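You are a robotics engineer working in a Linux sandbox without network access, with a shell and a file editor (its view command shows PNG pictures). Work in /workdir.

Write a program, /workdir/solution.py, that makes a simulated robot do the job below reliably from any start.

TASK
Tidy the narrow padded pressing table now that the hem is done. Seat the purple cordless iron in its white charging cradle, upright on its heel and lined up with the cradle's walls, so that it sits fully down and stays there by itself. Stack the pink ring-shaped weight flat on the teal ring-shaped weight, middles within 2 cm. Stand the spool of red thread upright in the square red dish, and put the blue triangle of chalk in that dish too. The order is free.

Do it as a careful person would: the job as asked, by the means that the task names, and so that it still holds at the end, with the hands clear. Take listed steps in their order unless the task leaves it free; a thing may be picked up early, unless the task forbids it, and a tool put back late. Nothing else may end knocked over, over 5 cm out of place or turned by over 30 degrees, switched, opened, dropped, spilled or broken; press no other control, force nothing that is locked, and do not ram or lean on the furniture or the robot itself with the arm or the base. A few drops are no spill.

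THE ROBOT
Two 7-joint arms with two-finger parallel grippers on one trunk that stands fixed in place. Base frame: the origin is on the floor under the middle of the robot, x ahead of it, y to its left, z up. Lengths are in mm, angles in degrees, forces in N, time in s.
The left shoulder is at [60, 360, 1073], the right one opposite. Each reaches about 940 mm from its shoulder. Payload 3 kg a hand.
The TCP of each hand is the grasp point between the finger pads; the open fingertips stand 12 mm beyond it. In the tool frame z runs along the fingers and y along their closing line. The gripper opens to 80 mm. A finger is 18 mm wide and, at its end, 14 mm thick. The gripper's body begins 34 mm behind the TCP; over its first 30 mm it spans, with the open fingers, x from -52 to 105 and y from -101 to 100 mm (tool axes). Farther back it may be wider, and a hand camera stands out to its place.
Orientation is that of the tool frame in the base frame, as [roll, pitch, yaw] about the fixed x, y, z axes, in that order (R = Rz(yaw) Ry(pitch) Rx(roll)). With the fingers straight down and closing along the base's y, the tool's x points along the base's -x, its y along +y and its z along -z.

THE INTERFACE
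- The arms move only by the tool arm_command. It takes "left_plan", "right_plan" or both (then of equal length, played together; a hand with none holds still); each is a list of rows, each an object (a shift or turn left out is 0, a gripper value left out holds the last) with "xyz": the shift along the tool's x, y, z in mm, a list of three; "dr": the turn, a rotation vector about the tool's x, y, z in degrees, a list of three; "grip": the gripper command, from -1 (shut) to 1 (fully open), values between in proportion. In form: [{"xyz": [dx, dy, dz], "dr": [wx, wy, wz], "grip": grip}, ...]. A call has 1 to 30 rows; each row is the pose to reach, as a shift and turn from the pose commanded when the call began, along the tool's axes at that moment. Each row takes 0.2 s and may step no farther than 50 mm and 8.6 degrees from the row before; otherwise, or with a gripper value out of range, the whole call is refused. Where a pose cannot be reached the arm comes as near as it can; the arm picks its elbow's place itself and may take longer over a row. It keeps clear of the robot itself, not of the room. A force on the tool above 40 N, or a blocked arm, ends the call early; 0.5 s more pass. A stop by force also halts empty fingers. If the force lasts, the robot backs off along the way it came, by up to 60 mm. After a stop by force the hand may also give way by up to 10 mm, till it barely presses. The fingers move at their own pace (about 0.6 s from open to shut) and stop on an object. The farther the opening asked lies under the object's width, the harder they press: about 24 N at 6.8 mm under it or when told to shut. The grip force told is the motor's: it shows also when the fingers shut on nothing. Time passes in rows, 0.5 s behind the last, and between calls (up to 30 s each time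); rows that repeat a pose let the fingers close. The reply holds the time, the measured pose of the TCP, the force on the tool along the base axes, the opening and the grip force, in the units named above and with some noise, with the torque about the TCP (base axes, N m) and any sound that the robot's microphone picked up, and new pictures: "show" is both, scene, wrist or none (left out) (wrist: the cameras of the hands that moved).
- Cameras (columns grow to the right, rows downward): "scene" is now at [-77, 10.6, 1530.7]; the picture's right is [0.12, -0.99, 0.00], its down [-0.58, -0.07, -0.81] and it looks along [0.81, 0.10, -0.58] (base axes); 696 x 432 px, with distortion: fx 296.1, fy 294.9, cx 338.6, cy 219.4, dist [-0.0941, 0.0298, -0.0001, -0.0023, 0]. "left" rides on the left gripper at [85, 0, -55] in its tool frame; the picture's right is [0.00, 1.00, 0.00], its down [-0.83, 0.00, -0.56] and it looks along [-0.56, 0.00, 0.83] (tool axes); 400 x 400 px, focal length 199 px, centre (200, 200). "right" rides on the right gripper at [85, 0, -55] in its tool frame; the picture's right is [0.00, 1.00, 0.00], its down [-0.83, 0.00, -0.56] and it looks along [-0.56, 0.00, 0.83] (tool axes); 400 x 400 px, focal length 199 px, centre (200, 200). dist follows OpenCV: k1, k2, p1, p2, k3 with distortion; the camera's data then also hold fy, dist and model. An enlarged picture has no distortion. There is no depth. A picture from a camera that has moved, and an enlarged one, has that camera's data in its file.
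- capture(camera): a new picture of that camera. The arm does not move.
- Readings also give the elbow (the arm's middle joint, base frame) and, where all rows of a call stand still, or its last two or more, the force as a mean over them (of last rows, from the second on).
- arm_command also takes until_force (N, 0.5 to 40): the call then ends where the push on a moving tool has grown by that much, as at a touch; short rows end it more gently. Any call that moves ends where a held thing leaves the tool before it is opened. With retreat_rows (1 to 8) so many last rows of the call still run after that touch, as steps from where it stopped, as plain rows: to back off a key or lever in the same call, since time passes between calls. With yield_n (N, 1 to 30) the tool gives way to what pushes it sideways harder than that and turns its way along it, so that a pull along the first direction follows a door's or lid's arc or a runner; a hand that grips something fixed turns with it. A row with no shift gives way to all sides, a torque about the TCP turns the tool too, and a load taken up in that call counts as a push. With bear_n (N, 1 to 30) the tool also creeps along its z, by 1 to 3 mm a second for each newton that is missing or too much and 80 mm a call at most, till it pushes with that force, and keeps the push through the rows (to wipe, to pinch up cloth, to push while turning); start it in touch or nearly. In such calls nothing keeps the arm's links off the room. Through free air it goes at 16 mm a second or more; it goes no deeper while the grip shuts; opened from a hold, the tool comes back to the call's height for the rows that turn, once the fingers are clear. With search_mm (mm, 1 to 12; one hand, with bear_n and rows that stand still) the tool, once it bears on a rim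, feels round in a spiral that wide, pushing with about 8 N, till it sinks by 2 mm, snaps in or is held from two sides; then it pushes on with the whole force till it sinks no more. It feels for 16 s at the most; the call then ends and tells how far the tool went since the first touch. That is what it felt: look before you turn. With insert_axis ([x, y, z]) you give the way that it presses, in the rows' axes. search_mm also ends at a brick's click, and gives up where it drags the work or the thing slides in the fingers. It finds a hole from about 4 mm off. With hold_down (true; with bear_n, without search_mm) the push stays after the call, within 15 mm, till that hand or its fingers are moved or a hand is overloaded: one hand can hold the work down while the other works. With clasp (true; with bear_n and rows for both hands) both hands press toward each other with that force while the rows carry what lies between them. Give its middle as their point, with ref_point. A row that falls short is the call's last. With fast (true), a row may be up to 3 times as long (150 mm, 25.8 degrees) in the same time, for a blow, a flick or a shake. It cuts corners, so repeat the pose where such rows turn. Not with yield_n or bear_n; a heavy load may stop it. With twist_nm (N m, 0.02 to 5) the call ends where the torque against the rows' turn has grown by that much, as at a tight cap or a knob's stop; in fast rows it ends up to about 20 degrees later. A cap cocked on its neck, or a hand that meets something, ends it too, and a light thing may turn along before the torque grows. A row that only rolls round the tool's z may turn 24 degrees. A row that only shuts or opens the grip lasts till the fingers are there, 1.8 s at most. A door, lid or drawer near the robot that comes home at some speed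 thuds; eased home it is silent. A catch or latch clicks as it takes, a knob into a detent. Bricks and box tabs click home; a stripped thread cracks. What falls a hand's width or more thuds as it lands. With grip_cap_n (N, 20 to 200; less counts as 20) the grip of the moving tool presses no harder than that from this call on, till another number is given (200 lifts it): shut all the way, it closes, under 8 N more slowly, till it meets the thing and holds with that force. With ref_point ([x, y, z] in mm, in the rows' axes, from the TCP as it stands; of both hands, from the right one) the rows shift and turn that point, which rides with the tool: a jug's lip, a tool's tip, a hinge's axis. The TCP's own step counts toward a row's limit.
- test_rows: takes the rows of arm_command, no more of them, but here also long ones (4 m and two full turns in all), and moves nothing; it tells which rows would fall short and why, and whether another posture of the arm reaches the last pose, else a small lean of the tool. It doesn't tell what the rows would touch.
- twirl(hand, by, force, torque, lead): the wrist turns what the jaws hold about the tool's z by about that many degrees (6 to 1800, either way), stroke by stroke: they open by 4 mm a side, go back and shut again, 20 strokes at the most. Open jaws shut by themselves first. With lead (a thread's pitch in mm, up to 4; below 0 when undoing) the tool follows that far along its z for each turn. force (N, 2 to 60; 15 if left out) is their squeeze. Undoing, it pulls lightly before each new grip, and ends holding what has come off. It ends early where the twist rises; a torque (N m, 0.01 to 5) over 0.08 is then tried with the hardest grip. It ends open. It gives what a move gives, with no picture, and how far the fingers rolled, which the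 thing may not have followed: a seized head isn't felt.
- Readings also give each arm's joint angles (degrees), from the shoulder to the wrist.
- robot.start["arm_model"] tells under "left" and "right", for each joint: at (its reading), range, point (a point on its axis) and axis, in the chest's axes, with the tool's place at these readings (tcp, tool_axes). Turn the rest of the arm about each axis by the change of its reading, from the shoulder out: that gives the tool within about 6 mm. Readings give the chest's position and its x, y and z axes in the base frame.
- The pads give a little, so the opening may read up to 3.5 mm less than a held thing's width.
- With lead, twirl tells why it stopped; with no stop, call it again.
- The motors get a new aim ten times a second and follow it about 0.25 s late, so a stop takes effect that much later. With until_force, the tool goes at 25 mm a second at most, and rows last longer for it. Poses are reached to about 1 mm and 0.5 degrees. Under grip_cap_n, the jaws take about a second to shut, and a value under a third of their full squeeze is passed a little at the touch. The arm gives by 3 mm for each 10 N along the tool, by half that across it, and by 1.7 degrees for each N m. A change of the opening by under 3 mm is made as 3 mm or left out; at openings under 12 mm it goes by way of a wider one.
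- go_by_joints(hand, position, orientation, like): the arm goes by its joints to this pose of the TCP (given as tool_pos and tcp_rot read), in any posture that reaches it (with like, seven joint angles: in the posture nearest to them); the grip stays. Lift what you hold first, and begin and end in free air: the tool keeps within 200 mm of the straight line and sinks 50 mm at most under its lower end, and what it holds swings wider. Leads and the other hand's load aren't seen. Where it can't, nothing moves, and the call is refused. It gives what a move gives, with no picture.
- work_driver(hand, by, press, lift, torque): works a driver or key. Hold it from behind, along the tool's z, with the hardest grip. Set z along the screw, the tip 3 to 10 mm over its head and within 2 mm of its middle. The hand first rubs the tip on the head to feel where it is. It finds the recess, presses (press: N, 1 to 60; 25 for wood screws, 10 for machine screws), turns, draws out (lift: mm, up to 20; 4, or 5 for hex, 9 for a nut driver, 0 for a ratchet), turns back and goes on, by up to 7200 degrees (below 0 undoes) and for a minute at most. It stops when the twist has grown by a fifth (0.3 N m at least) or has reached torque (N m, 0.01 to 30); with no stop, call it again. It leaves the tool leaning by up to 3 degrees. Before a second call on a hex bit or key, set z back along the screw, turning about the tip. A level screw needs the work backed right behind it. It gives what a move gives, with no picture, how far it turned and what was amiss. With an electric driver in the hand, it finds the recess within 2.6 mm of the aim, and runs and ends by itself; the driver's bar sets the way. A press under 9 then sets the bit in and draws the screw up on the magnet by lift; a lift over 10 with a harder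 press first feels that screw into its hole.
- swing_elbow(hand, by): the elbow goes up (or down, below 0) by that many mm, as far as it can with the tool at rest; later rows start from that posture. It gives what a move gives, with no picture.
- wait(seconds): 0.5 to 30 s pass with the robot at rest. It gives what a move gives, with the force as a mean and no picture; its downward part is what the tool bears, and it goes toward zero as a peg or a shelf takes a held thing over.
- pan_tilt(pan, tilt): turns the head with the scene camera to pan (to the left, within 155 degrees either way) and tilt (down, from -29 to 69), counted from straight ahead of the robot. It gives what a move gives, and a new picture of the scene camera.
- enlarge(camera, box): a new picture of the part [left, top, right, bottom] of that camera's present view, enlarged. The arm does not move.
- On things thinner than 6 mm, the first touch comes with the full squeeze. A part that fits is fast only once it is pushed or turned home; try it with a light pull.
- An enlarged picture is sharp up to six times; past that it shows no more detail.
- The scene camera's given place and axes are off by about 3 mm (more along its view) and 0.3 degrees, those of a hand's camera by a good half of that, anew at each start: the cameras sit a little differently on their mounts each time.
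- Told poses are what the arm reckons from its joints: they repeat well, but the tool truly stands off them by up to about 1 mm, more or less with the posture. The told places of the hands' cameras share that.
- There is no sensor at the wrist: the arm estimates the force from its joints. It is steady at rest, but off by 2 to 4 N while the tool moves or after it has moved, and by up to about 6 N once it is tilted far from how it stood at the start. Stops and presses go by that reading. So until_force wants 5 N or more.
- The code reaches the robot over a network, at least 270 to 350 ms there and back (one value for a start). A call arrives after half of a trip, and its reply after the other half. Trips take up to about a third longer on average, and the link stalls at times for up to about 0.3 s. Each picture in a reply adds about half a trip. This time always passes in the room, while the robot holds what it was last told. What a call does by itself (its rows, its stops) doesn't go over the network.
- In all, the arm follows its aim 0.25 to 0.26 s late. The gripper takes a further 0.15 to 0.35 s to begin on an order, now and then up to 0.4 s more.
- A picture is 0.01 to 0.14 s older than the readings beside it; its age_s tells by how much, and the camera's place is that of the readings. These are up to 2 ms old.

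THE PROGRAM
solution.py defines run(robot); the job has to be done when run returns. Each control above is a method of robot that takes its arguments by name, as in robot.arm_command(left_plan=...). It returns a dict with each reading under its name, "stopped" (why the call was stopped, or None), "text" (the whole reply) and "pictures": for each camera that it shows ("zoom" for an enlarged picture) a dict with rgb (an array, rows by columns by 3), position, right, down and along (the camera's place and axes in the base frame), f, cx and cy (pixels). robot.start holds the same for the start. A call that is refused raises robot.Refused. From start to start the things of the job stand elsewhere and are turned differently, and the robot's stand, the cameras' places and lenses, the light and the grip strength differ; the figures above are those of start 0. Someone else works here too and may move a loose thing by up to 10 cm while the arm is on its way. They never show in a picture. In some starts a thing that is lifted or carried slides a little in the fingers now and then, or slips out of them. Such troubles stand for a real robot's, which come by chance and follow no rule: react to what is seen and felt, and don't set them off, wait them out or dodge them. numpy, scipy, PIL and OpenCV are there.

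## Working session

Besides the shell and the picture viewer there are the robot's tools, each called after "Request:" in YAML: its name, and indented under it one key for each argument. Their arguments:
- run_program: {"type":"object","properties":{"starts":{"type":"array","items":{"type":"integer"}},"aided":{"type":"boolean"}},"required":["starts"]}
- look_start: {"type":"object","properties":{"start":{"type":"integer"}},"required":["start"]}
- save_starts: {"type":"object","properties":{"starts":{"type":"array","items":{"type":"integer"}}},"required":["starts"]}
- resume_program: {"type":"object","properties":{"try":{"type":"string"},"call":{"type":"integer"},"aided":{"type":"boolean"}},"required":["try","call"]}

Start 0 reads:
time: 0.0
left_tool_pos: [615.8, 245.8, 1262.3]
left_tcp_rot: [-179.9, 0.1, -179.9]
left_force: [0.0, 0.0, 0.0]
left_wrist_torque: [0.0, 0.0, 0.0]
left_gripper_width: 80.0
left_finger_force: 0.1
left_joint angles: [6.4, 2.3, 5.3, 87.5, -0.1, 90.1, 11.8]
left_elbow: [154.1, 342.0, 1384.9]
right_tool_pos: [633.6, -259.0, 1240.3]
right_tcp_rot: [179.9, 0.0, -180.0]
right_force: [0.0, 0.0, 0.0]
right_wrist_torque: [0.0, 0.0, 0.0]
right_gripper_width: 80.0
right_finger_force: 0.0
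right_joint angles: [5.9, 4.6, 4.2, 87.9, -0.2, 87.5, 10.2]
right_elbow: [165.9, -343.0, 1381.0]
chest position: [-0.0, -0.1, 1073.0]
chest axes: [[1.0, -0.0002, 0.0], [0.0002, 1.0, 0.0], [0.0, 0.0, 1.0]]
head pan, tilt: [6.9, 35.7]
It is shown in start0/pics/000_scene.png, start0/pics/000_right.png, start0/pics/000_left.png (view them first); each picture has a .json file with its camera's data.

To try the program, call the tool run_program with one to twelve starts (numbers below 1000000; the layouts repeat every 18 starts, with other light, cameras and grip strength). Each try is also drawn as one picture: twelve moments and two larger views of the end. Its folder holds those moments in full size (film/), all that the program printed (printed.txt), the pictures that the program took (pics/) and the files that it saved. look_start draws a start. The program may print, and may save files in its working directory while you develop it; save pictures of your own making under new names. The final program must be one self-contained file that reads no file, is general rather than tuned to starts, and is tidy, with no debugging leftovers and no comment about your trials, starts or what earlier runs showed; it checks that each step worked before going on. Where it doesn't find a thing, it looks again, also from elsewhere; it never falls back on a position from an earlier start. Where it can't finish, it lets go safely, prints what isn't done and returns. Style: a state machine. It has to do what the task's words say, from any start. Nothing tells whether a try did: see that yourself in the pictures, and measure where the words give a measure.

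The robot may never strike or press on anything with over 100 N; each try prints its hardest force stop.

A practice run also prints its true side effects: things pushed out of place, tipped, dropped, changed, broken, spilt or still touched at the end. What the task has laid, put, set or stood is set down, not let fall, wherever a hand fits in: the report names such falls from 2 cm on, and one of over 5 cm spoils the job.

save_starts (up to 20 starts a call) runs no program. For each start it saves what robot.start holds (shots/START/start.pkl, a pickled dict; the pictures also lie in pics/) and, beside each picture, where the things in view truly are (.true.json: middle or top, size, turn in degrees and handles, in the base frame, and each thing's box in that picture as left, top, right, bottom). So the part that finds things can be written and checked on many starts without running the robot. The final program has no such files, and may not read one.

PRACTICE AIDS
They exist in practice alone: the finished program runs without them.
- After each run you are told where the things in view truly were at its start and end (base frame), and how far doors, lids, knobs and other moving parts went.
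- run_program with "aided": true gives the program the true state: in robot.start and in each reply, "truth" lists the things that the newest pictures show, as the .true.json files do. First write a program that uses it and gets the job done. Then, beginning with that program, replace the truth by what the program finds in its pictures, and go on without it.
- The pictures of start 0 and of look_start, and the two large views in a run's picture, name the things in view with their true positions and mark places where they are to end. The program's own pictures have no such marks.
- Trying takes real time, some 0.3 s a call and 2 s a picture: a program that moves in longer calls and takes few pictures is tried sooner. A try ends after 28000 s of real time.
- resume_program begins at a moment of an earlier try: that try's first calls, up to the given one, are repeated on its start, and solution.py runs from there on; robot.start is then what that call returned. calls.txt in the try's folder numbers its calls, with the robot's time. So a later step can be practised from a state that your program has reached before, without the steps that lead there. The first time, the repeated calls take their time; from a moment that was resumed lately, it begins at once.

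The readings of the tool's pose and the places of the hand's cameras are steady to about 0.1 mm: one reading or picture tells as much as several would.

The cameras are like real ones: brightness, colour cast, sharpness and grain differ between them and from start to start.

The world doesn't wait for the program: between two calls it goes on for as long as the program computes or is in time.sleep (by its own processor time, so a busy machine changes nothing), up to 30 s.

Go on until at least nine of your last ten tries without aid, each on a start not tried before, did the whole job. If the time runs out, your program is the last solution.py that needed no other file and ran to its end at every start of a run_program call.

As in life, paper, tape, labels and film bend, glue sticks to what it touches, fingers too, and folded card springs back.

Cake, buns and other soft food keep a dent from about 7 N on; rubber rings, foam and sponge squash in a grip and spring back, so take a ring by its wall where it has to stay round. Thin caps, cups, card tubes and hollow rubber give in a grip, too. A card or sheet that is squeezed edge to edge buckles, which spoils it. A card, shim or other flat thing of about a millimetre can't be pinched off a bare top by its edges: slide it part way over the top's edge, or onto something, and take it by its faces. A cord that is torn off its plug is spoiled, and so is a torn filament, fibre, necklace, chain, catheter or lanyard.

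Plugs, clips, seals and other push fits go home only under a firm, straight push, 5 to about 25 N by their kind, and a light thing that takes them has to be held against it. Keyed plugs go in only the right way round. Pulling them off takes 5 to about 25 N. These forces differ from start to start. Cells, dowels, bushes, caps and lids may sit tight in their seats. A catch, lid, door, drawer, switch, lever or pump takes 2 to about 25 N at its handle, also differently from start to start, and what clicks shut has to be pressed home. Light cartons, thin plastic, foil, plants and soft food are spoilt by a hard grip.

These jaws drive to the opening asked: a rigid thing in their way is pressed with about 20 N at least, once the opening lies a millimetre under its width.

```bash
cd /workdir && ls -laR . | head -50 && cat start0/pics/*.json && nproc && free -g && python3 -c "import cv2, numpy, scipy, sys; print(cv2.__version__, numpy.__version__, scipy.__version__, sys.version)"
```

```text
.:
total 16
drwxr-xr-x  4 agent agent 4096 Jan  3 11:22 .
drwxr-xr-x 22 root  root  4096 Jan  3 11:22 ..
drwxr-xr-x  2 agent agent 4096 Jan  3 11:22 pics
drwxr-xr-x  3 agent agent 4096 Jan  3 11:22 start0

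./pics:
total 8
drwxr-xr-x 2 agent agent 4096 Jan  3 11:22 .
drwxr-xr-x 4 agent agent 4096 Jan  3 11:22 ..

./start0:
total 12
drwxr-xr-x 3 agent agent 4096 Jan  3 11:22 .
drwxr-xr-x 4 agent agent 4096 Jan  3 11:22 ..
drwxr-xr-x 2 agent agent 4096 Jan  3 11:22 pics

./start0/pics:
total 932
drwxr-xr-x 2 agent agent   4096 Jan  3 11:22 .
drwxr-xr-x 3 agent agent   4096 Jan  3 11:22 ..
-rw-r--r-- 1 agent agent    193 Jan  1  1970 000_left.json
-rw-r--r-- 1 agent agent 253702 Jan  1  1970 000_left.png
-rw-r--r-- 1 agent agent    193 Jan  1  1970 000_right.json
-rw-r--r-- 1 agent agent 276207 Jan  1  1970 000_right.png
-rw-r--r-- 1 agent agent    274 Jan  1  1970 000_scene.json
-rw-r--r-- 1 agent agent 398580 Jan  1  1970 000_scene.png
{"position": [531.4, 245.4, 1316.1], "right": [-0.0009, 1.0, -0.003], "down": [0.8258, 0.0024, 0.5641], "along": [0.5641, -0.002, -0.8257], "f": 199.1, "cx": 200.0, "cy": 200.0, "age_s": 0.074}{"position": [548.7, -258.5, 1295.5], "right": [0.0003, 1.0, 0.0015], "down": [0.8265, -0.0012, 0.5629], "along": [0.5629, 0.001, -0.8265], "f": 199.1, "cx": 200.0, "cy": 200.0, "age_s": 0.073}{"position": [-77.0, 10.6, 1530.7], "right": [0.1201, -0.9928, 0.0], "down": [-0.5798, -0.0702, -0.8117], "along": [0.8058, 0.0975, -0.5841], "f": 296.1, "cx": 338.6, "cy": 219.4, "fy": 294.9, "dist": [-0.0941, 0.0298, -0.0001, -0.0023, 0], "model": "radial", "age_s": 0.08}2
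               total        used        free      shared  buff/cache   available
Mem:               3           0           3           0           0           3
Swap:              0           0           0
4.12.0 2.3.5 1.16.1 3.13.15 (main, Aug  5 2026, 12:25:43) [GCC 15.3.0]
```

View /workdir/start0/pics/000_scene.png

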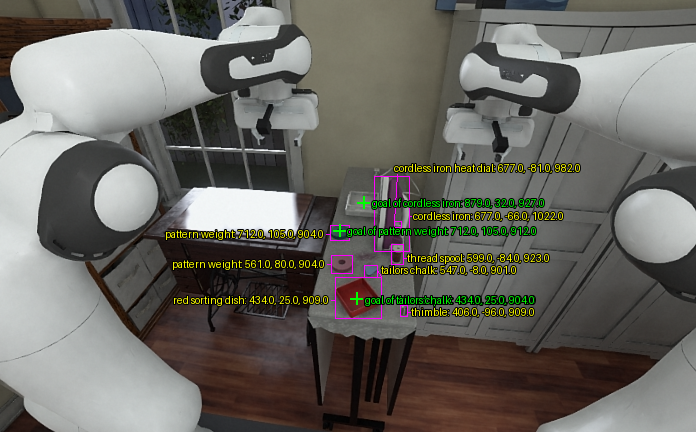

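View /workdir/start0/pics/000_right.png

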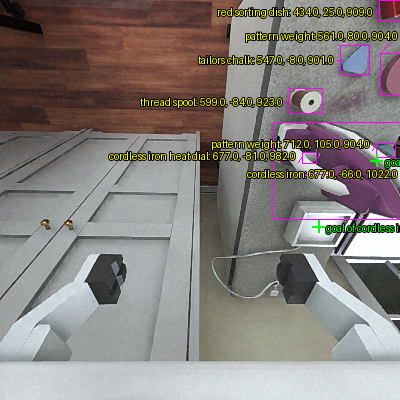

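View /workdir/start0/pics/000_left.png

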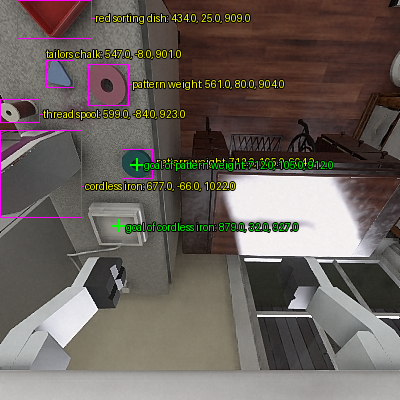

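Request:
save_starts:
  starts: [0,1,2,3,4,5,6,7,8,9,10,11,12,13,14,15,16,17]

```text
shots/0: start.pkl, pics/000_scene.true.json, pics/000_right.true.json, pics/000_left.true.json
shots/1: start.pkl, pics/000_scene.true.json, pics/000_right.true.json, pics/000_left.true.json
shots/2: start.pkl, pics/000_scene.true.json, pics/000_right.true.json, pics/000_left.true.json
shots/3: start.pkl, pics/000_scene.true.json, pics/000_right.true.json, pics/000_left.true.json
shots/4: start.pkl, pics/000_scene.true.json, pics/000_right.true.json, pics/000_left.true.json
shots/5: start.pkl, pics/000_scene.true.json, pics/000_right.true.json, pics/000_left.true.json
shots/6: start.pkl, pics/000_scene.true.json, pics/000_right.true.json, pics/000_left.true.json
shots/7: start.pkl, pics/000_scene.true.json, pics/000_right.true.json, pics/000_left.true.json
shots/8: start.pkl, pics/000_scene.true.json, pics/000_right.true.json, pics/000_left.true.json
shots/9: start.pkl, pics/000_scene.true.json, pics/000_right.true.json, pics/000_left.true.json
shots/10: start.pkl, pics/000_scene.true.json, pics/000_right.true.json, pics/000_left.true.json
shots/11: start.pkl, pics/000_scene.true.json, pics/000_right.true.json, pics/000_left.true.json
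shots/12: start.pkl, pics/000_scene.true.json, pics/000_right.true.json, pics/000_left.true.json
shots/13: start.pkl, pics/000_scene.true.json, pics/000_right.true.json, pics/000_left.true.json
shots/14: start.pkl, pics/000_scene.true.json, pics/000_right.true.json, pics/000_left.true.json
shots/15: start.pkl, pics/000_scene.true.json, pics/000_right.true.json, pics/000_left.true.json
shots/16: start.pkl, pics/000_scene.true.json, pics/000_right.true.json, pics/000_left.true.json
shots/17: start.pkl, pics/000_scene.true.json, pics/000_right.true.json, pics/000_left.true.json
```

```bash
cd /workdir && ls -R shots/0 && cat shots/0/pics/000_scene.true.json && python3 -c "
import pickle, numpy as np
s=pickle.load(open('shots/0/start.pkl','rb'))
for k,v in s.items():
    if k=='pictures':
        for c,p in v.items():
            print(c,{a:(b.shape if a=='rgb' else b) for a,b in p.items()})
    else: print(repr(k),v)
"
```

```text
shots/0:
pics
start.pkl

shots/0/pics:
000_left.json
000_left.png
000_left.true.json
000_right.json
000_right.png
000_right.true.json
000_scene.json
000_scene.png
000_scene.true.json
{"time_s": 0.0, "things": [{"name": "cordless iron", "centre": [677.0, -66.0, 1022.0], "size": [98.0, 88.0, 250.0], "yaw": -91.0, "tilt": 0, "foot_top_z": [897.0, 1147.0], "handles": [[676.0, -101.0, 997.0]], "box": [374, 176, 409, 251]}, {"name": "iron charging base", "top": [879.0, 32.0, 927.0], "size": [96.0, 88.0], "yaw": -91.0}, {"name": "pattern weight", "centre": [561.0, 80.0, 904.0], "size": [64.0, 64.0, 14.0], "yaw": -91.0, "tilt": 0, "foot_top_z": [897.0, 911.0], "box": [331, 255, 352, 273]}, {"name": "pattern weight", "centre": [712.0, 105.0, 904.0], "size": [64.0, 64.0, 14.0], "yaw": 83.0, "tilt": 0, "foot_top_z": [897.0, 911.0], "box": [330, 225, 349, 240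]}, {"name": "thread spool", "centre": [599.0, -84.0, 923.0], "size": [31.0, 27.0, 52.0], "yaw": 6.0, "tilt": 0, "foot_top_z": [897.0, 949.0], "box": [391, 244, 403, 264]}, {"name": "red sorting dish", "centre": [434.0, 25.0, 909.0], "size": [90.0, 90.0, 25.0], "yaw": 125.0, "tilt": 0, "foot_top_z": [897.0, 922.0], "box": [335, 277, 381, 318]}, {"name": "tailors chalk", "centre": [547.0, -8.0, 901.0], "size": [41.0, 38.0, 8.0], "yaw": -161.0, "tilt": 0, "foot_top_z": [897.0, 905.0], "box": [364, 265, 377, 277]}, {"name": "cordless iron heat dial", "centre": [677.0, -81.0, 982.0], "handles": [[677.0, -83.0, 982.0]], "moves": "turns", "axis": [0.02, 1.0, 0.0], "pivot": [677.0, -71.0, 982.0], "now": 0.0, "shut_open": [0.0, 180.0], "box": [394, 221, 401, 227]}, {"name": "thimble", "centre": [406.0, -96.0, 909.0], "size": [20.0, 17.0, 23.0], "yaw": -91.0, "tilt": 0, "foot_top_z": [897.0, 920.0], "box": [400, 305, 407, 316]}]}'stopped' None
'text' time: 0.0
left_tool_pos: [615.8, 245.8, 1262.3]
left_tcp_rot: [-179.9, 0.1, -179.9]
left_force: [0.0, 0.0, 0.0]
left_wrist_torque: [0.0, 0.0, 0.0]
left_gripper_width: 80.0
left_finger_force: 0.1
left_joint angles: [6.4, 2.3, 5.3, 87.5, -0.1, 90.1, 11.8]
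left_elbow: [154.1, 342.0, 1384.9]
right_tool_pos: [633.6, -259.0, 1240.3]
right_tcp_rot: [179.9, 0.0, -180.0]
right_force: [0.0, 0.0, 0.0]
right_wrist_torque: [0.0, 0.0, 0.0]
right_gripper_width: 80.0
right_finger_force: 0.0
right_joint angles: [5.9, 4.6, 4.2, 87.9, -0.2, 87.5, 10.2]
right_elbow: [165.9, -343.0, 1381.0]
chest position: [-0.0, -0.1, 1073.0]
chest axes: [[1.0, -0.0002, 0.0], [0.0002, 1.0, 0.0], [0.0, 0.0, 1.0]]
head pan, tilt: [6.9, 35.7]
'time' 0.0
'left_tool_pos' [615.8, 245.8, 1262.3]
'left_tcp_rot' [-179.9, 0.1, -179.9]
'left_force' [0.0, 0.0, 0.0]
'left_wrist_torque' [0.0, 0.0, 0.0]
'left_gripper_width' 80.0
'left_finger_force' 0.1
'left_joint angles' [6.4, 2.3, 5.3, 87.5, -0.1, 90.1, 11.8]
'left_elbow' [154.1, 342.0, 1384.9]
'right_tool_pos' [633.6, -259.0, 1240.3]
'right_tcp_rot' [179.9, 0.0, -180.0]
'right_force' [0.0, 0.0, 0.0]
'right_wrist_torque' [0.0, 0.0, 0.0]
'right_gripper_width' 80.0
'right_finger_force' 0.0
'right_joint angles' [5.9, 4.6, 4.2, 87.9, -0.2, 87.5, 10.2]
'right_elbow' [165.9, -343.0, 1381.0]
'chest position' [-0.0, -0.1, 1073.0]
'chest axes' [[1.0, -0.0002, 0.0], [0.0002, 1.0, 0.0], [0.0, 0.0, 1.0]]
'head pan, tilt' [6.9, 35.7]
scene {'position': array([ -77. ,   10.6, 1530.7]), 'right': array([ 0.1201, -0.9928,  0.    ]), 'down': array([-0.5798, -0.0702, -0.8117]), 'along': array([ 0.8058,  0.0975, -0.5841]), 'f': 296.1, 'cx': 338.6, 'cy': 219.4, 'fy': 294.9, 'dist': array([-0.0941,  0.0298, -0.0001, -0.0023,  0.    ]), 'model': 'radial', 'age_s': 0.08, 'rgb': (432, 696, 3)}
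right {'position': array([ 548.7, -258.5, 1295.5]), 'right': array([3.0e-04, 1.0e+00, 1.5e-03]), 'down': array([ 0.8265, -0.0012,  0.5629]), 'along': array([ 0.5629,  0.001 , -0.8265]), 'f': 199.1, 'cx': 200.0, 'cy': 200.0, 'age_s': 0.073, 'rgb': (400, 400, 3)}
left {'position': array([ 531.4,  245.4, 1316.1]), 'right': array([-9.e-04,  1.e+00, -3.e-03]), 'down': array([0.8258, 0.0024, 0.5641]), 'along': array([ 0.5641, -0.002 , -0.8257]), 'f': 199.1, 'cx': 200.0, 'cy': 200.0, 'age_s': 0.074, 'rgb': (400, 400, 3)}
'arm_model' {'left': {'at': [6.39, 2.33, 5.32, 87.51, -0.09, 90.07, 11.77], 'range': [[-164.0, 164.0], [-99.0, 99.0], [-164.0, 164.0], [6.0, 174.0], [-164.0, 164.0], [-33.0, 179.0], [-209.0, 119.0]], 'point': [[60.0, 360.0, 0.0], [60.0, 360.0, 0.0], [72.8, 358.6, 315.7], [153.5, 341.8, 312.4], [529.3, 264.3, 396.1], [529.3, 264.3, 396.1], [615.6, 246.2, 289.2]], 'axis': [[0.0, 0.0, -1.0], [0.1113, 0.9938, 0.0], [-0.0403, 0.0045, -0.9992], [0.2028, 0.9792, -0.0038], [-0.9792, 0.2028, -0.003], [0.2028, 0.9792, -0.0022], [-0.0013, 0.0025, 1.0]], 'slides': [False, False, False, False, False, False, False], 'tcp': [615.8, 245.9, 189.2], 'tool_axes': [[-1.0, -0.0012, -0.0013], [-0.0012, 1.0, -0.0025], [0.0013, -0.0025, -1.0]]}, 'right': {'at': [5.93, 4.58, 4.24, 87.9, -0.23, 87.53, 10.18], 'range': [[-164.0, 164.0], [-99.0, 99.0], [-164.0, 164.0], [6.0, 174.0], [-164.0, 164.0], [-33.0, 179.0], [-209.0, 119.0]], 'point': [[60.0, -360.0, 0.0], [60.0, -360.0, 0.0], [85.1, -357.4, 315.0], [166.0, -342.9, 308.4], [547.2, -275.0, 374.3], [547.2, -275.0, 374.3], [633.8, -259.3, 267.3]], 'axis': [[0.0, 0.0, 1.0], [-0.1033, 0.9947, 0.0], [0.0794, 0.0082, 0.9968], [-0.1762, 0.9843, 0.0059], [0.9834, 0.1763, -0.043], [-0.1764, 0.9843, 0.0019], [-0.0002, 0.0019, -1.0]], 'slides':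 [False, False, False, False, False, False, False], 'tcp': [633.8, -259.1, 167.3], 'tool_axes': [[-1.0, 0.0004, 0.0003], [0.0004, 1.0, 0.0019], [-0.0002, 0.0019, -1.0]]}}
```

```bash
cd /workdir && python3 -c "
import json, pickle
for s in range(18):
    T={}
    for c in ['scene','left','right']:
        for t in json.load(open(f'shots/{s}/pics/000_{c}.true.json'))['things']:
            key=(t['name'],tuple(t.get('centre',t.get('top'))))
            T[key]=t
    st=pickle.load(open(f'shots/{s}/start.pkl','rb'))
    print('== start',s, st['head pan, tilt'], st['left_tool_pos'], st['right_tool_pos'], st['pictures']['scene']['position'], st['chest position'])
    for k,t in T.items():
        print('  ',k, t.get('size'), t.get('yaw'), t.get('tilt'), t.get('foot_top_z'), t.get('handles'), t.get('axis',''))
"
python3 -c "
from PIL import Image
import numpy as np
for part in range(2):
    W=Image.new('RGB',(696*3,432*3))
    for i in range(9):
        s=part*9+i
        W.paste(Image.open(f'shots/{s}/pics/000_scene.png'),((i%3)*696,(i//3)*432))
    W.save(f'/tmp/m{part}.png')
"
```

```text
== start 0 [6.9, 35.7] [615.8, 245.8, 1262.3] [633.6, -259.0, 1240.3] [ -77.    10.6 1530.7] [-0.0, -0.1, 1073.0]
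   ('cordless iron', (677.0, -66.0, 1022.0)) [98.0, 88.0, 250.0] -91.0 0 [897.0, 1147.0] [[676.0, -101.0, 997.0]] 
   ('iron charging base', (879.0, 32.0, 927.0)) [96.0, 88.0] -91.0 None None None 
   ('pattern weight', (561.0, 80.0, 904.0)) [64.0, 64.0, 14.0] -91.0 0 [897.0, 911.0] None 
   ('pattern weight', (712.0, 105.0, 904.0)) [64.0, 64.0, 14.0] 83.0 0 [897.0, 911.0] None 
   ('thread spool', (599.0, -84.0, 923.0)) [31.0, 27.0, 52.0] 6.0 0 [897.0, 949.0] None 
   ('red sorting dish', (434.0, 25.0, 909.0)) [90.0, 90.0, 25.0] 125.0 0 [897.0, 922.0] None 
   ('tailors chalk', (547.0, -8.0, 901.0)) [41.0, 38.0, 8.0] -161.0 0 [897.0, 905.0] None 
   ('cordless iron heat dial', (677.0, -81.0, 982.0)) None None None None [[677.0, -83.0, 982.0]] [0.02, 1.0, 0.0]
   ('thimble', (406.0, -96.0, 909.0)) [20.0, 17.0, 23.0] -91.0 0 [897.0, 920.0] None 
== start 1 [17.2, 45.9] [584.5, 284.2, 1248.7] [529.0, -190.5, 1179.5] [ -87.    23.9 1515.8] [0.1, 0.0, 1073.1]
   ('cordless iron', (592.0, -23.0, 1022.0)) [98.0, 88.0, 250.0] -86.0 0 [897.0, 1147.0] [[594.0, -57.0, 997.0]] 
   ('iron charging base', (785.0, 94.0, 927.0)) [96.0, 88.0] -86.0 None None None 
   ('pattern weight', (484.0, 106.0, 904.0)) [64.0, 64.0, 14.0] 171.0 0 [897.0, 911.0] None 
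   ('pattern weight', (701.0, -34.0, 904.0)) [64.0, 64.0, 14.0] 93.0 0 [897.0, 911.0] None 
   ('thread spool', (495.0, -23.0, 923.0)) [31.0, 27.0, 52.0] 137.0 0 [897.0, 949.0] None 
   ('red sorting dish', (399.0, -25.0, 909.0)) [90.0, 90.0, 25.0] -164.0 0 [897.0, 922.0] None 
   ('tailors chalk', (378.0, 121.0, 901.0)) [41.0, 38.0, 8.0] -4.0 0 [897.0, 905.0] None 
   ('cordless iron heat dial', (593.0, -37.0, 982.0)) None None None None [[593.0, -39.0, 982.0]] [-0.07, 1.0, 0.0]
   ('thimble', (325.0, -77.0, 909.0)) [20.0, 17.0, 23.0] -86.0 0 [897.0, 920.0] None 
   ('iron charging base', (785.0, 94.0, 919.0)) [130.0, 120.0, 44.0] -86.0 0 [897.0, 941.0] None 
== start 2 [3.7, 49.3] [504.3, 129.6, 1204.8] [525.2, -341.6, 1232.9] [ -86.5    4.9 1511. ] [-0.1, 0.1, 1073.0]
   ('cordless iron', (566.0, -158.0, 1022.0)) [98.0, 88.0, 250.0] -95.0 0 [897.0, 1147.0] [[563.0, -193.0, 997.0]] 
   ('iron charging base', (775.0, -73.0, 927.0)) [96.0, 88.0] -95.0 None None None 
   ('pattern weight', (609.0, -13.0, 904.0)) [64.0, 64.0, 14.0] 164.0 0 [897.0, 911.0] None 
   ('pattern weight', (435.0, -81.0, 904.0)) [64.0, 64.0, 14.0] -99.0 0 [897.0, 911.0] None 
   ('thread spool', (420.0, -15.0, 923.0)) [31.0, 27.0, 52.0] -100.0 0 [897.0, 949.0] None 
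   ('red sorting dish', (310.0, -90.0, 909.0)) [90.0, 90.0, 25.0] 75.0 0 [897.0, 922.0] None 
   ('tailors chalk', (422.0, 47.0, 901.0)) [41.0, 38.0, 8.0] -104.0 0 [897.0, 905.0] None 
   ('cordless iron heat dial', (565.0, -173.0, 982.0)) None None None None [[565.0, -175.0, 982.0]] [0.09, 1.0, 0.0]
   ('thimble', (294.0, -171.0, 909.0)) [20.0, 17.0, 23.0] -95.0 0 [897.0, 920.0] None 
   ('iron charging base', (775.0, -73.0, 919.0)) [130.0, 120.0, 44.0] -95.0 0 [897.0, 941.0] None 
== start 3 [-13.8, 44.4] [610.7, 269.5, 1208.6] [639.3, -269.3, 1184.4] [ -84.5  -19.5 1517.9] [0.0, 0.0, 1073.0]
   ('cordless iron', (594.0, -89.0, 1022.0)) [98.0, 88.0, 250.0] -89.0 0 [897.0, 1147.0] [[595.0, -124.0, 997.0]] 
   ('iron charging base', (791.0, 19.0, 927.0)) [96.0, 88.0] -89.0 None None None 
   ('pattern weight', (500.0, 85.0, 904.0)) [64.0, 64.0, 14.0] -25.0 0 [897.0, 911.0] None 
   ('pattern weight', (614.0, 31.0, 904.0)) [64.0, 64.0, 14.0] -178.0 0 [897.0, 911.0] None 
   ('thread spool', (433.0, -68.0, 923.0)) [31.0, 27.0, 52.0] 56.0 0 [897.0, 949.0] None 
   ('red sorting dish', (325.0, -29.0, 909.0)) [90.0, 90.0, 25.0] 101.0 0 [897.0, 922.0] None 
   ('tailors chalk', (346.0, 95.0, 901.0)) [41.0, 38.0, 8.0] -17.0 0 [897.0, 905.0] None 
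   ('door magnet', (826.0, -432.0, 1240.0)) [55.0, 75.0, 5.0] -89.0 90 [1202.0, 1277.0] None 
   ('cordless iron heat dial', (594.0, -104.0, 982.0)) None None None None [[595.0, -106.0, 982.0]] [-0.03, 1.0, 0.0]
   ('iron charging base', (791.0, 19.0, 919.0)) [130.0, 120.0, 44.0] -89.0 0 [897.0, 941.0] None 
   ('thimble', (325.0, -133.0, 909.0)) [20.0, 17.0, 23.0] -89.0 0 [897.0, 920.0] None 
   ('left locker left door', (833.0, -454.0, 825.0)) None None None None [[807.0, -590.0, 928.0]] [0.0, 0.0, -1.0]
== start 4 [1.3, 48.9] [537.2, 209.2, 1160.1] [651.1, -230.7, 1239.5] [ -86.     1.8 1511.5] [-0.1, 0.2, 1073.0]
   ('cordless iron', (539.0, -66.0, 1022.0)) [98.0, 88.0, 250.0] -92.0 0 [897.0, 1147.0] [[538.0, -101.0, 997.0]] 
   ('iron charging base', (742.0, 31.0, 927.0)) [96.0, 88.0] -92.0 None None None 
   ('pattern weight', (464.0, 93.0, 904.0)) [64.0, 64.0, 14.0] 82.0 0 [897.0, 911.0] None 
   ('pattern weight', (596.0, 108.0, 904.0)) [64.0, 64.0, 14.0] 126.0 0 [897.0, 911.0] None 
   ('thread spool', (459.0, -84.0, 923.0)) [31.0, 27.0, 52.0] -150.0 0 [897.0, 949.0] None 
   ('red sorting dish', (301.0, 5.0, 909.0)) [90.0, 90.0, 25.0] -92.0 0 [897.0, 922.0] None 
   ('tailors chalk', (282.0, 99.0, 901.0)) [41.0, 38.0, 8.0] -116.0 0 [897.0, 905.0] None 
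   ('door magnet', (751.0, -422.0, 1240.0)) [55.0, 75.0, 5.0] -92.0 90 [1202.0, 1277.0] None 
   ('cordless iron heat dial', (538.0, -81.0, 982.0)) None None None None [[538.0, -83.0, 982.0]] [0.03, 1.0, 0.0]
   ('iron charging base', (742.0, 31.0, 919.0)) [130.0, 120.0, 44.0] -92.0 0 [897.0, 941.0] None 
== start 5 [-11.4, 48.8] [557.5, 379.6, 1180.6] [525.6, -117.8, 1202.2] [ -87.5  -15.3 1511.7] [-0.1, -0.1, 1073.1]
   ('cordless iron', (606.0, -5.0, 1022.0)) [98.0, 88.0, 250.0] -87.0 0 [897.0, 1147.0] [[608.0, -40.0, 997.0]] 
   ('iron charging base', (799.0, 110.0, 927.0)) [96.0, 88.0] -87.0 None None None 
   ('pattern weight', (452.0, 153.0, 904.0)) [64.0, 64.0, 14.0] -160.0 0 [897.0, 911.0] None 
   ('pattern weight', (665.0, 119.0, 904.0)) [64.0, 64.0, 14.0] 146.0 0 [897.0, 911.0] None 
   ('thread spool', (503.0, -43.0, 923.0)) [31.0, 27.0, 52.0] 55.0 0 [897.0, 949.0] None 
   ('red sorting dish', (408.0, 26.0, 909.0)) [90.0, 90.0, 25.0] 87.0 0 [897.0, 922.0] None 
   ('tailors chalk', (346.0, 123.0, 901.0)) [41.0, 38.0, 8.0] -26.0 0 [897.0, 905.0] None 
   ('cordless iron heat dial', (607.0, -20.0, 982.0)) None None None None [[607.0, -22.0, 982.0]] [-0.06, 1.0, 0.0]
   ('thimble', (339.0, -58.0, 909.0)) [20.0, 17.0, 23.0] -87.0 0 [897.0, 920.0] None 
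   ('door magnet', (850.0, -340.0, 1240.0)) [55.0, 75.0, 5.0] -87.0 90 [1202.0, 1277.0] None 
   ("left leaf's pull-out prop", (671.0, 77.0, 834.0)) None None None None [[665.0, 176.0, 800.0]] [-0.06, 1.0, 0.0]
   ('iron charging base', (799.0, 110.0, 919.0)) [130.0, 120.0, 44.0] -87.0 0 [897.0, 941.0] None 
== start 6 [6.0, 48.7] [434.5, 281.4, 1229.3] [596.1, -112.1, 1153.4] [ -86.3    8.2 1511.8] [-0.0, -0.1, 1073.1]
   ('cordless iron', (551.0, -21.0, 1022.0)) [98.0, 88.0, 250.0] -87.0 0 [897.0, 1147.0] [[552.0, -56.0, 997.0]] 
   ('iron charging base', (746.0, 91.0, 927.0)) [96.0, 88.0] -87.0 None None None 
   ('pattern weight', (430.0, 152.0, 904.0)) [64.0, 64.0, 14.0] -153.0 0 [897.0, 911.0] None 
   ('pattern weight', (616.0, 90.0, 904.0)) [64.0, 64.0, 14.0] 36.0 0 [897.0, 911.0] None 
   ('thread spool', (471.0, 40.0, 923.0)) [31.0, 27.0, 52.0] -76.0 0 [897.0, 949.0] None 
   ('red sorting dish', (289.0, 23.0, 909.0)) [90.0, 90.0, 25.0] 68.0 0 [897.0, 922.0] None 
   ('tailors chalk', (270.0, 151.0, 901.0)) [41.0, 38.0, 8.0] -144.0 0 [897.0, 905.0] None 
   ('cordless iron heat dial', (552.0, -36.0, 982.0)) None None None None [[552.0, -38.0, 982.0]] [-0.05, 1.0, 0.0]
   ('door magnet', (790.0, -359.0, 1240.0)) [55.0, 75.0, 5.0] -87.0 90 [1202.0, 1277.0] None 
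   ('iron charging base', (746.0, 91.0, 919.0)) [130.0, 120.0, 44.0] -87.0 0 [897.0, 941.0] None 
   ('thimble', (283.0, -70.0, 909.0)) [20.0, 17.0, 23.0] -87.0 0 [897.0, 920.0] None 
   ('drop-leaf table', (678.0, 53.0, 463.0)) [280.0, 890.0, 867.0] -87.0 0 [30.0, 897.0] None 
== start 7 [9.5, 51.1] [475.5, 196.3, 1236.0] [468.9, -220.4, 1188.2] [ -89.    12.6 1508.7] [0.0, -0.1, 1073.0]
   ('cordless iron', (546.0, -78.0, 1022.0)) [98.0, 88.0, 250.0] -87.0 0 [897.0, 1147.0] [[547.0, -113.0, 997.0]] 
   ('iron charging base', (740.0, 35.0, 927.0)) [96.0, 88.0] -87.0 None None None 
   ('pattern weight', (410.0, -17.0, 904.0)) [64.0, 64.0, 14.0] -25.0 0 [897.0, 911.0] None 
   ('pattern weight', (599.0, 101.0, 904.0)) [64.0, 64.0, 14.0] -43.0 0 [897.0, 911.0] None 
   ('thread spool', (448.0, -126.0, 923.0)) [31.0, 27.0, 52.0] -170.0 0 [897.0, 949.0] None 
   ('red sorting dish', (289.0, -22.0, 909.0)) [90.0, 90.0, 25.0] 28.0 0 [897.0, 922.0] None 
   ('tailors chalk', (264.0, 72.0, 901.0)) [41.0, 38.0, 8.0] -178.0 0 [897.0, 905.0] None 
   ('cordless iron heat dial', (546.0, -93.0, 982.0)) None None None None [[546.0, -95.0, 982.0]] [-0.05, 1.0, 0.0]
   ('thimble', (278.0, -129.0, 909.0)) [20.0, 17.0, 23.0] -87.0 0 [897.0, 920.0] None 
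   ('iron charging base', (740.0, 35.0, 919.0)) [130.0, 120.0, 44.0] -87.0 0 [897.0, 941.0] None 
== start 8 [-11.3, 46.9] [634.5, 291.2, 1205.5] [636.0, -133.6, 1222.8] [ -85.8  -15.5 1514.4] [0.1, 0.2, 1073.0]
   ('cordless iron', (577.0, -24.0, 1022.0)) [98.0, 88.0, 250.0] -87.0 0 [897.0, 1147.0] [[579.0, -59.0, 997.0]] 
   ('iron charging base', (772.0, 89.0, 927.0)) [96.0, 88.0] -87.0 None None None 
   ('pattern weight', (408.0, 135.0, 904.0)) [64.0, 64.0, 14.0] 90.0 0 [897.0, 911.0] None 
   ('pattern weight', (618.0, 118.0, 904.0)) [64.0, 64.0, 14.0] 62.0 0 [897.0, 911.0] None 
   ('thread spool', (458.0, 17.0, 923.0)) [31.0, 27.0, 52.0] 16.0 0 [897.0, 949.0] None 
   ('red sorting dish', (334.0, 28.0, 909.0)) [90.0, 90.0, 25.0] -87.0 0 [897.0, 922.0] None 
   ('tailors chalk', (328.0, 140.0, 901.0)) [41.0, 38.0, 8.0] -99.0 0 [897.0, 905.0] None 
   ('cordless iron heat dial', (578.0, -39.0, 982.0)) None None None None [[578.0, -41.0, 982.0]] [-0.05, 1.0, 0.0]
   ('door magnet', (817.0, -361.0, 1240.0)) [55.0, 75.0, 5.0] -87.0 90 [1202.0, 1277.0] None 
   ('iron charging base', (772.0, 89.0, 919.0)) [130.0, 120.0, 44.0] -87.0 0 [897.0, 941.0] None 
== start 9 [11.3, 39.0] [581.6, 266.3, 1182.1] [642.1, -243.3, 1222.2] [ -80.    16.7 1525.8] [-0.0, 0.0, 1073.1]
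   ('cordless iron', (605.0, -37.0, 1022.0)) [98.0, 88.0, 250.0] -86.0 0 [897.0, 1147.0] [[608.0, -72.0, 997.0]] 
   ('iron charging base', (797.0, 81.0, 927.0)) [96.0, 88.0] -86.0 None None None 
   ('pattern weight', (484.0, 48.0, 904.0)) [64.0, 64.0, 14.0] 58.0 0 [897.0, 911.0] None 
   ('pattern weight', (653.0, 75.0, 904.0)) [64.0, 64.0, 14.0] -101.0 0 [897.0, 911.0] None 
   ('thread spool', (420.0, -88.0, 923.0)) [31.0, 27.0, 52.0] 169.0 0 [897.0, 949.0] None 
   ('red sorting dish', (361.0, 7.0, 909.0)) [90.0, 90.0, 25.0] -86.0 0 [897.0, 922.0] None 
   ('tailors chalk', (392.0, 138.0, 901.0)) [41.0, 38.0, 8.0] 97.0 0 [897.0, 905.0] None 
   ('cordless iron heat dial', (606.0, -52.0, 982.0)) None None None None [[607.0, -54.0, 982.0]] [-0.08, 1.0, 0.0]
   ('iron charging base', (797.0, 81.0, 919.0)) [130.0, 120.0, 44.0] -86.0 0 [897.0, 941.0] None 
== start 10 [6.6, 43.3] [600.9, 286.5, 1191.8] [600.9, -136.8, 1246.4] [ -81.9    9.5 1519.5] [-0.1, 0.0, 1073.2]
   ('cordless iron', (588.0, -18.0, 1022.0)) [98.0, 88.0, 250.0] -85.0 0 [897.0, 1147.0] [[591.0, -52.0, 997.0]] 
   ('iron charging base', (779.0, 102.0, 927.0)) [96.0, 88.0] -85.0 None None None 
   ('pattern weight', (457.0, 115.0, 904.0)) [64.0, 64.0, 14.0] -85.0 0 [897.0, 911.0] None 
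   ('pattern weight', (548.0, 94.0, 904.0)) [64.0, 64.0, 14.0] 166.0 0 [897.0, 911.0] None 
   ('thread spool', (462.0, 30.0, 923.0)) [31.0, 27.0, 52.0] -33.0 0 [897.0, 949.0] None 
   ('red sorting dish', (344.0, 26.0, 909.0)) [90.0, 90.0, 25.0] -85.0 0 [897.0, 922.0] None 
   ('tailors chalk', (354.0, 148.0, 901.0)) [41.0, 38.0, 8.0] 23.0 0 [897.0, 905.0] None 
   ('cordless iron heat dial', (589.0, -32.0, 982.0)) None None None None [[589.0, -34.0, 982.0]] [-0.08, 1.0, 0.0]
   ('door magnet', (839.0, -347.0, 1240.0)) [55.0, 75.0, 5.0] -85.0 90 [1202.0, 1277.0] None 
   ('iron charging base', (779.0, 102.0, 919.0)) [130.0, 120.0, 44.0] -85.0 0 [897.0, 941.0] None 
   ('thimble', (322.0, -77.0, 909.0)) [20.0, 17.0, 23.0] -85.0 0 [897.0, 920.0] None 
== start 11 [-10.8, 44.4] [484.7, 318.0, 1160.4] [506.8, -150.7, 1238.9] [ -83.7  -15.3 1517.8] [0.1, -0.0, 1073.0]
   ('cordless iron', (545.0, -9.0, 1022.0)) [98.0, 88.0, 250.0] -83.0 0 [897.0, 1147.0] [[549.0, -43.0, 997.0]] 
   ('iron charging base', (732.0, 117.0, 927.0)) [96.0, 88.0] -83.0 None None None 
   ('pattern weight', (436.0, 73.0, 904.0)) [64.0, 64.0, 14.0] -174.0 0 [897.0, 911.0] None 
   ('pattern weight', (547.0, 162.0, 904.0)) [64.0, 64.0, 14.0] -55.0 0 [897.0, 911.0] None 
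   ('thread spool', (448.0, -51.0, 923.0)) [31.0, 27.0, 52.0] 160.0 0 [897.0, 949.0] None 
   ('red sorting dish', (343.0, 41.0, 909.0)) [90.0, 90.0, 25.0] -173.0 0 [897.0, 922.0] None 
   ('tailors chalk', (352.0, 149.0, 901.0)) [41.0, 38.0, 8.0] -19.0 0 [897.0, 905.0] None 
   ('cordless iron heat dial', (547.0, -24.0, 982.0)) None None None None [[547.0, -26.0, 982.0]] [-0.11, 0.99, 0.0]
   ('iron charging base', (732.0, 117.0, 919.0)) [130.0, 120.0, 44.0] -83.0 0 [897.0, 941.0] None 
   ('thimble', (281.0, -76.0, 909.0)) [20.0, 17.0, 23.0] -83.0 0 [897.0, 920.0] None 
== start 12 [-15.2, 40.5] [577.7, 190.1, 1244.4] [562.1, -269.6, 1180.0] [ -82.3  -22.3 1523.6] [-0.2, 0.0, 1073.2]
   ('cordless iron', (550.0, -78.0, 1022.0)) [98.0, 88.0, 250.0] -94.0 0 [897.0, 1147.0] [[548.0, -113.0, 997.0]] 
   ('iron charging base', (758.0, 10.0, 927.0)) [96.0, 88.0] -94.0 None None None 
   ('pattern weight', (429.0, 85.0, 904.0)) [64.0, 64.0, 14.0] -179.0 0 [897.0, 911.0] None 
   ('pattern weight', (529.0, 33.0, 904.0)) [64.0, 64.0, 14.0] 19.0 0 [897.0, 911.0] None 
   ('thread spool', (472.0, -44.0, 923.0)) [31.0, 27.0, 52.0] 73.0 0 [897.0, 949.0] None 
   ('red sorting dish', (316.0, 3.0, 909.0)) [90.0, 90.0, 25.0] -94.0 0 [897.0, 922.0] None 
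   ('tailors chalk', (426.0, 7.0, 901.0)) [41.0, 38.0, 8.0] 84.0 0 [897.0, 905.0] None 
   ('door magnet', (748.0, -442.0, 1240.0)) [55.0, 75.0, 5.0] -94.0 90 [1202.0, 1277.0] None 
   ('cordless iron heat dial', (549.0, -93.0, 982.0)) None None None None [[549.0, -95.0, 982.0]] [0.07, 1.0, 0.0]
   ('iron charging base', (758.0, 10.0, 919.0)) [130.0, 120.0, 44.0] -94.0 0 [897.0, 941.0] None 
   ('thimble', (279.0, -95.0, 909.0)) [20.0, 17.0, 23.0] -94.0 0 [897.0, 920.0] None 
   ('left locker left door', (752.0, -464.0, 825.0)) None None None None [[713.0, -598.0, 928.0]] [0.0, 0.0, -1.0]
== start 13 [-0.3, 40.9] [552.3, 172.6, 1180.4] [529.6, -310.3, 1250.4] [-7.9700e+01 -5.0000e-01  1.5229e+03] [0.1, 0.0, 1073.1]
   ('cordless iron', (565.0, -133.0, 1022.0)) [98.0, 88.0, 250.0] -94.0 0 [897.0, 1147.0] [[563.0, -168.0, 997.0]] 
   ('iron charging base', (772.0, -43.0, 927.0)) [96.0, 88.0] -94.0 None None None 
   ('pattern weight', (477.0, 28.0, 904.0)) [64.0, 64.0, 14.0] -87.0 0 [897.0, 911.0] None 
   ('pattern weight', (612.0, 27.0, 904.0)) [64.0, 64.0, 14.0] 170.0 0 [897.0, 911.0] None 
   ('thread spool', (464.0, -132.0, 923.0)) [31.0, 27.0, 52.0] -28.0 0 [897.0, 949.0] None 
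   ('red sorting dish', (330.0, -55.0, 909.0)) [90.0, 90.0, 25.0] -94.0 0 [897.0, 922.0] None 
   ('tailors chalk', (489.0, -55.0, 901.0)) [41.0, 38.0, 8.0] -86.0 0 [897.0, 905.0] None 
   ('door magnet', (766.0, -496.0, 1240.0)) [55.0, 75.0, 5.0] -94.0 90 [1202.0, 1277.0] None 
   ('cordless iron heat dial', (564.0, -148.0, 982.0)) None None None None [[564.0, -150.0, 982.0]] [0.06, 1.0, 0.0]
   ('iron charging base', (772.0, -43.0, 919.0)) [130.0, 120.0, 44.0] -94.0 0 [897.0, 941.0] None 
   ('thimble', (294.0, -153.0, 909.0)) [20.0, 17.0, 23.0] -94.0 0 [897.0, 920.0] None 
== start 14 [-9.9, 50.5] [552.5, 289.6, 1199.8] [641.3, -208.5, 1209.2] [ -88.6  -13.1 1509.4] [-0.1, -0.0, 1073.0]
   ('cordless iron', (571.0, -88.0, 1022.0)) [98.0, 88.0, 250.0] -93.0 0 [897.0, 1147.0] [[569.0, -123.0, 997.0]] 
   ('iron charging base', (776.0, 4.0, 927.0)) [96.0, 88.0] -93.0 None None None 
   ('pattern weight', (495.0, 79.0, 904.0)) [64.0, 64.0, 14.0] -174.0 0 [897.0, 911.0] None 
   ('pattern weight', (652.0, 84.0, 904.0)) [64.0, 64.0, 14.0] -36.0 0 [897.0, 911.0] None 
   ('thread spool', (435.0, -64.0, 923.0)) [31.0, 27.0, 52.0] 53.0 0 [897.0, 949.0] None 
   ('red sorting dish', (342.0, -17.0, 909.0)) [90.0, 90.0, 25.0] -155.0 0 [897.0, 922.0] None 
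   ('tailors chalk', (343.0, 88.0, 901.0)) [41.0, 38.0, 8.0] -93.0 0 [897.0, 905.0] None 
   ('cordless iron heat dial', (570.0, -103.0, 982.0)) None None None None [[570.0, -105.0, 982.0]] [0.05, 1.0, 0.0]
   ('door magnet', (775.0, -449.0, 1240.0)) [55.0, 75.0, 5.0] -93.0 90 [1202.0, 1277.0] None 
   ('iron charging base', (776.0, 4.0, 919.0)) [130.0, 120.0, 44.0] -93.0 0 [897.0, 941.0] None 
== start 15 [13.6, 37.3] [535.4, 173.6, 1164.2] [475.6, -264.6, 1201.2] [ -79.7   20.3 1528.4] [0.0, 0.0, 1073.1]
   ('cordless iron', (672.0, -93.0, 1022.0)) [98.0, 88.0, 250.0] -91.0 0 [897.0, 1147.0] [[672.0, -127.0, 997.0]] 
   ('iron charging base', (874.0, 8.0, 927.0)) [96.0, 88.0] -91.0 None None None 
   ('pattern weight', (590.0, 56.0, 904.0)) [64.0, 64.0, 14.0] 169.0 0 [897.0, 911.0] None 
   ('pattern weight', (747.0, 59.0, 904.0)) [64.0, 64.0, 14.0] 116.0 0 [897.0, 911.0] None 
   ('thread spool', (436.0, -128.0, 923.0)) [31.0, 27.0, 52.0] 88.0 0 [897.0, 949.0] None 
   ('red sorting dish', (433.0, -26.0, 909.0)) [90.0, 90.0, 25.0] -91.0 0 [897.0, 922.0] None 
   ('tailors chalk', (465.0, 99.0, 901.0)) [41.0, 38.0, 8.0] 92.0 0 [897.0, 905.0] None 
   ('thimble', (402.0, -126.0, 909.0)) [20.0, 17.0, 23.0] -91.0 0 [897.0, 920.0] None 
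   ('cordless iron heat dial', (672.0, -107.0, 982.0)) None None None None [[672.0, -109.0, 982.0]] [0.01, 1.0, 0.0]
== start 16 [12.6, 39.6] [501.6, 306.7, 1255.7] [547.1, -137.3, 1199.1] [ -80.8   18.6 1524.9] [-0.0, -0.0, 1073.0]
   ('cordless iron', (570.0, -3.0, 1022.0)) [98.0, 88.0, 250.0] -86.0 0 [897.0, 1147.0] [[573.0, -38.0, 997.0]] 
   ('iron charging base', (762.0, 114.0, 927.0)) [96.0, 88.0] -86.0 None None None 
   ('pattern weight', (468.0, 132.0, 904.0)) [64.0, 64.0, 14.0] -14.0 0 [897.0, 911.0] None 
   ('pattern weight', (580.0, 117.0, 904.0)) [64.0, 64.0, 14.0] -21.0 0 [897.0, 911.0] None 
   ('thread spool', (483.0, 11.0, 923.0)) [31.0, 27.0, 52.0] -86.0 0 [897.0, 949.0] None 
   ('red sorting dish', (326.0, 43.0, 909.0)) [90.0, 90.0, 25.0] -86.0 0 [897.0, 922.0] None 
   ('tailors chalk', (316.0, 125.0, 901.0)) [41.0, 38.0, 8.0] -14.0 0 [897.0, 905.0] None 
   ('cordless iron heat dial', (571.0, -18.0, 982.0)) None None None None [[571.0, -20.0, 982.0]] [-0.07, 1.0, 0.0]
   ('door magnet', (818.0, -335.0, 1240.0)) [55.0, 75.0, 5.0] -86.0 90 [1202.0, 1277.0] None 
   ('thimble', (303.0, -59.0, 909.0)) [20.0, 17.0, 23.0] -86.0 0 [897.0, 920.0] None 
   ('iron charging base', (762.0, 114.0, 919.0)) [130.0, 120.0, 44.0] -86.0 0 [897.0, 941.0] None 
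== start 17 [-10.2, 46.8] [634.8, 269.7, 1234.1] [598.1, -200.5, 1250.3] [ -85.5  -14.2 1514.5] [-0.1, 0.1, 1073.2]
   ('cordless iron', (621.0, -80.0, 1022.0)) [98.0, 88.0, 250.0] -87.0 0 [897.0, 1147.0] [[623.0, -115.0, 997.0]] 
   ('iron charging base', (816.0, 33.0, 927.0)) [96.0, 88.0] -87.0 None None None 
   ('pattern weight', (565.0, 53.0, 904.0)) [64.0, 64.0, 14.0] 72.0 0 [897.0, 911.0] None 
   ('pattern weight', (677.0, 69.0, 904.0)) [64.0, 64.0, 14.0] -98.0 0 [897.0, 911.0] None 
   ('thread spool', (537.0, -60.0, 923.0)) [31.0, 27.0, 52.0] -9.0 0 [897.0, 949.0] None 
   ('red sorting dish', (378.0, -29.0, 909.0)) [90.0, 90.0, 25.0] -87.0 0 [897.0, 922.0] None 
   ('tailors chalk', (341.0, 94.0, 901.0)) [41.0, 38.0, 8.0] -69.0 0 [897.0, 905.0] None 
   ('cordless iron heat dial', (622.0, -95.0, 982.0)) None None None None [[622.0, -97.0, 982.0]] [-0.05, 1.0, 0.0]
   ('door magnet', (862.0, -417.0, 1240.0)) [55.0, 75.0, 5.0] -87.0 90 [1202.0, 1277.0] None 
   ('thimble', (353.0, -130.0, 909.0)) [20.0, 17.0, 23.0] -87.0 0 [897.0, 920.0] None 
   ('iron charging base', (816.0, 33.0, 919.0)) [130.0, 120.0, 44.0] -87.0 0 [897.0, 941.0] None 
```

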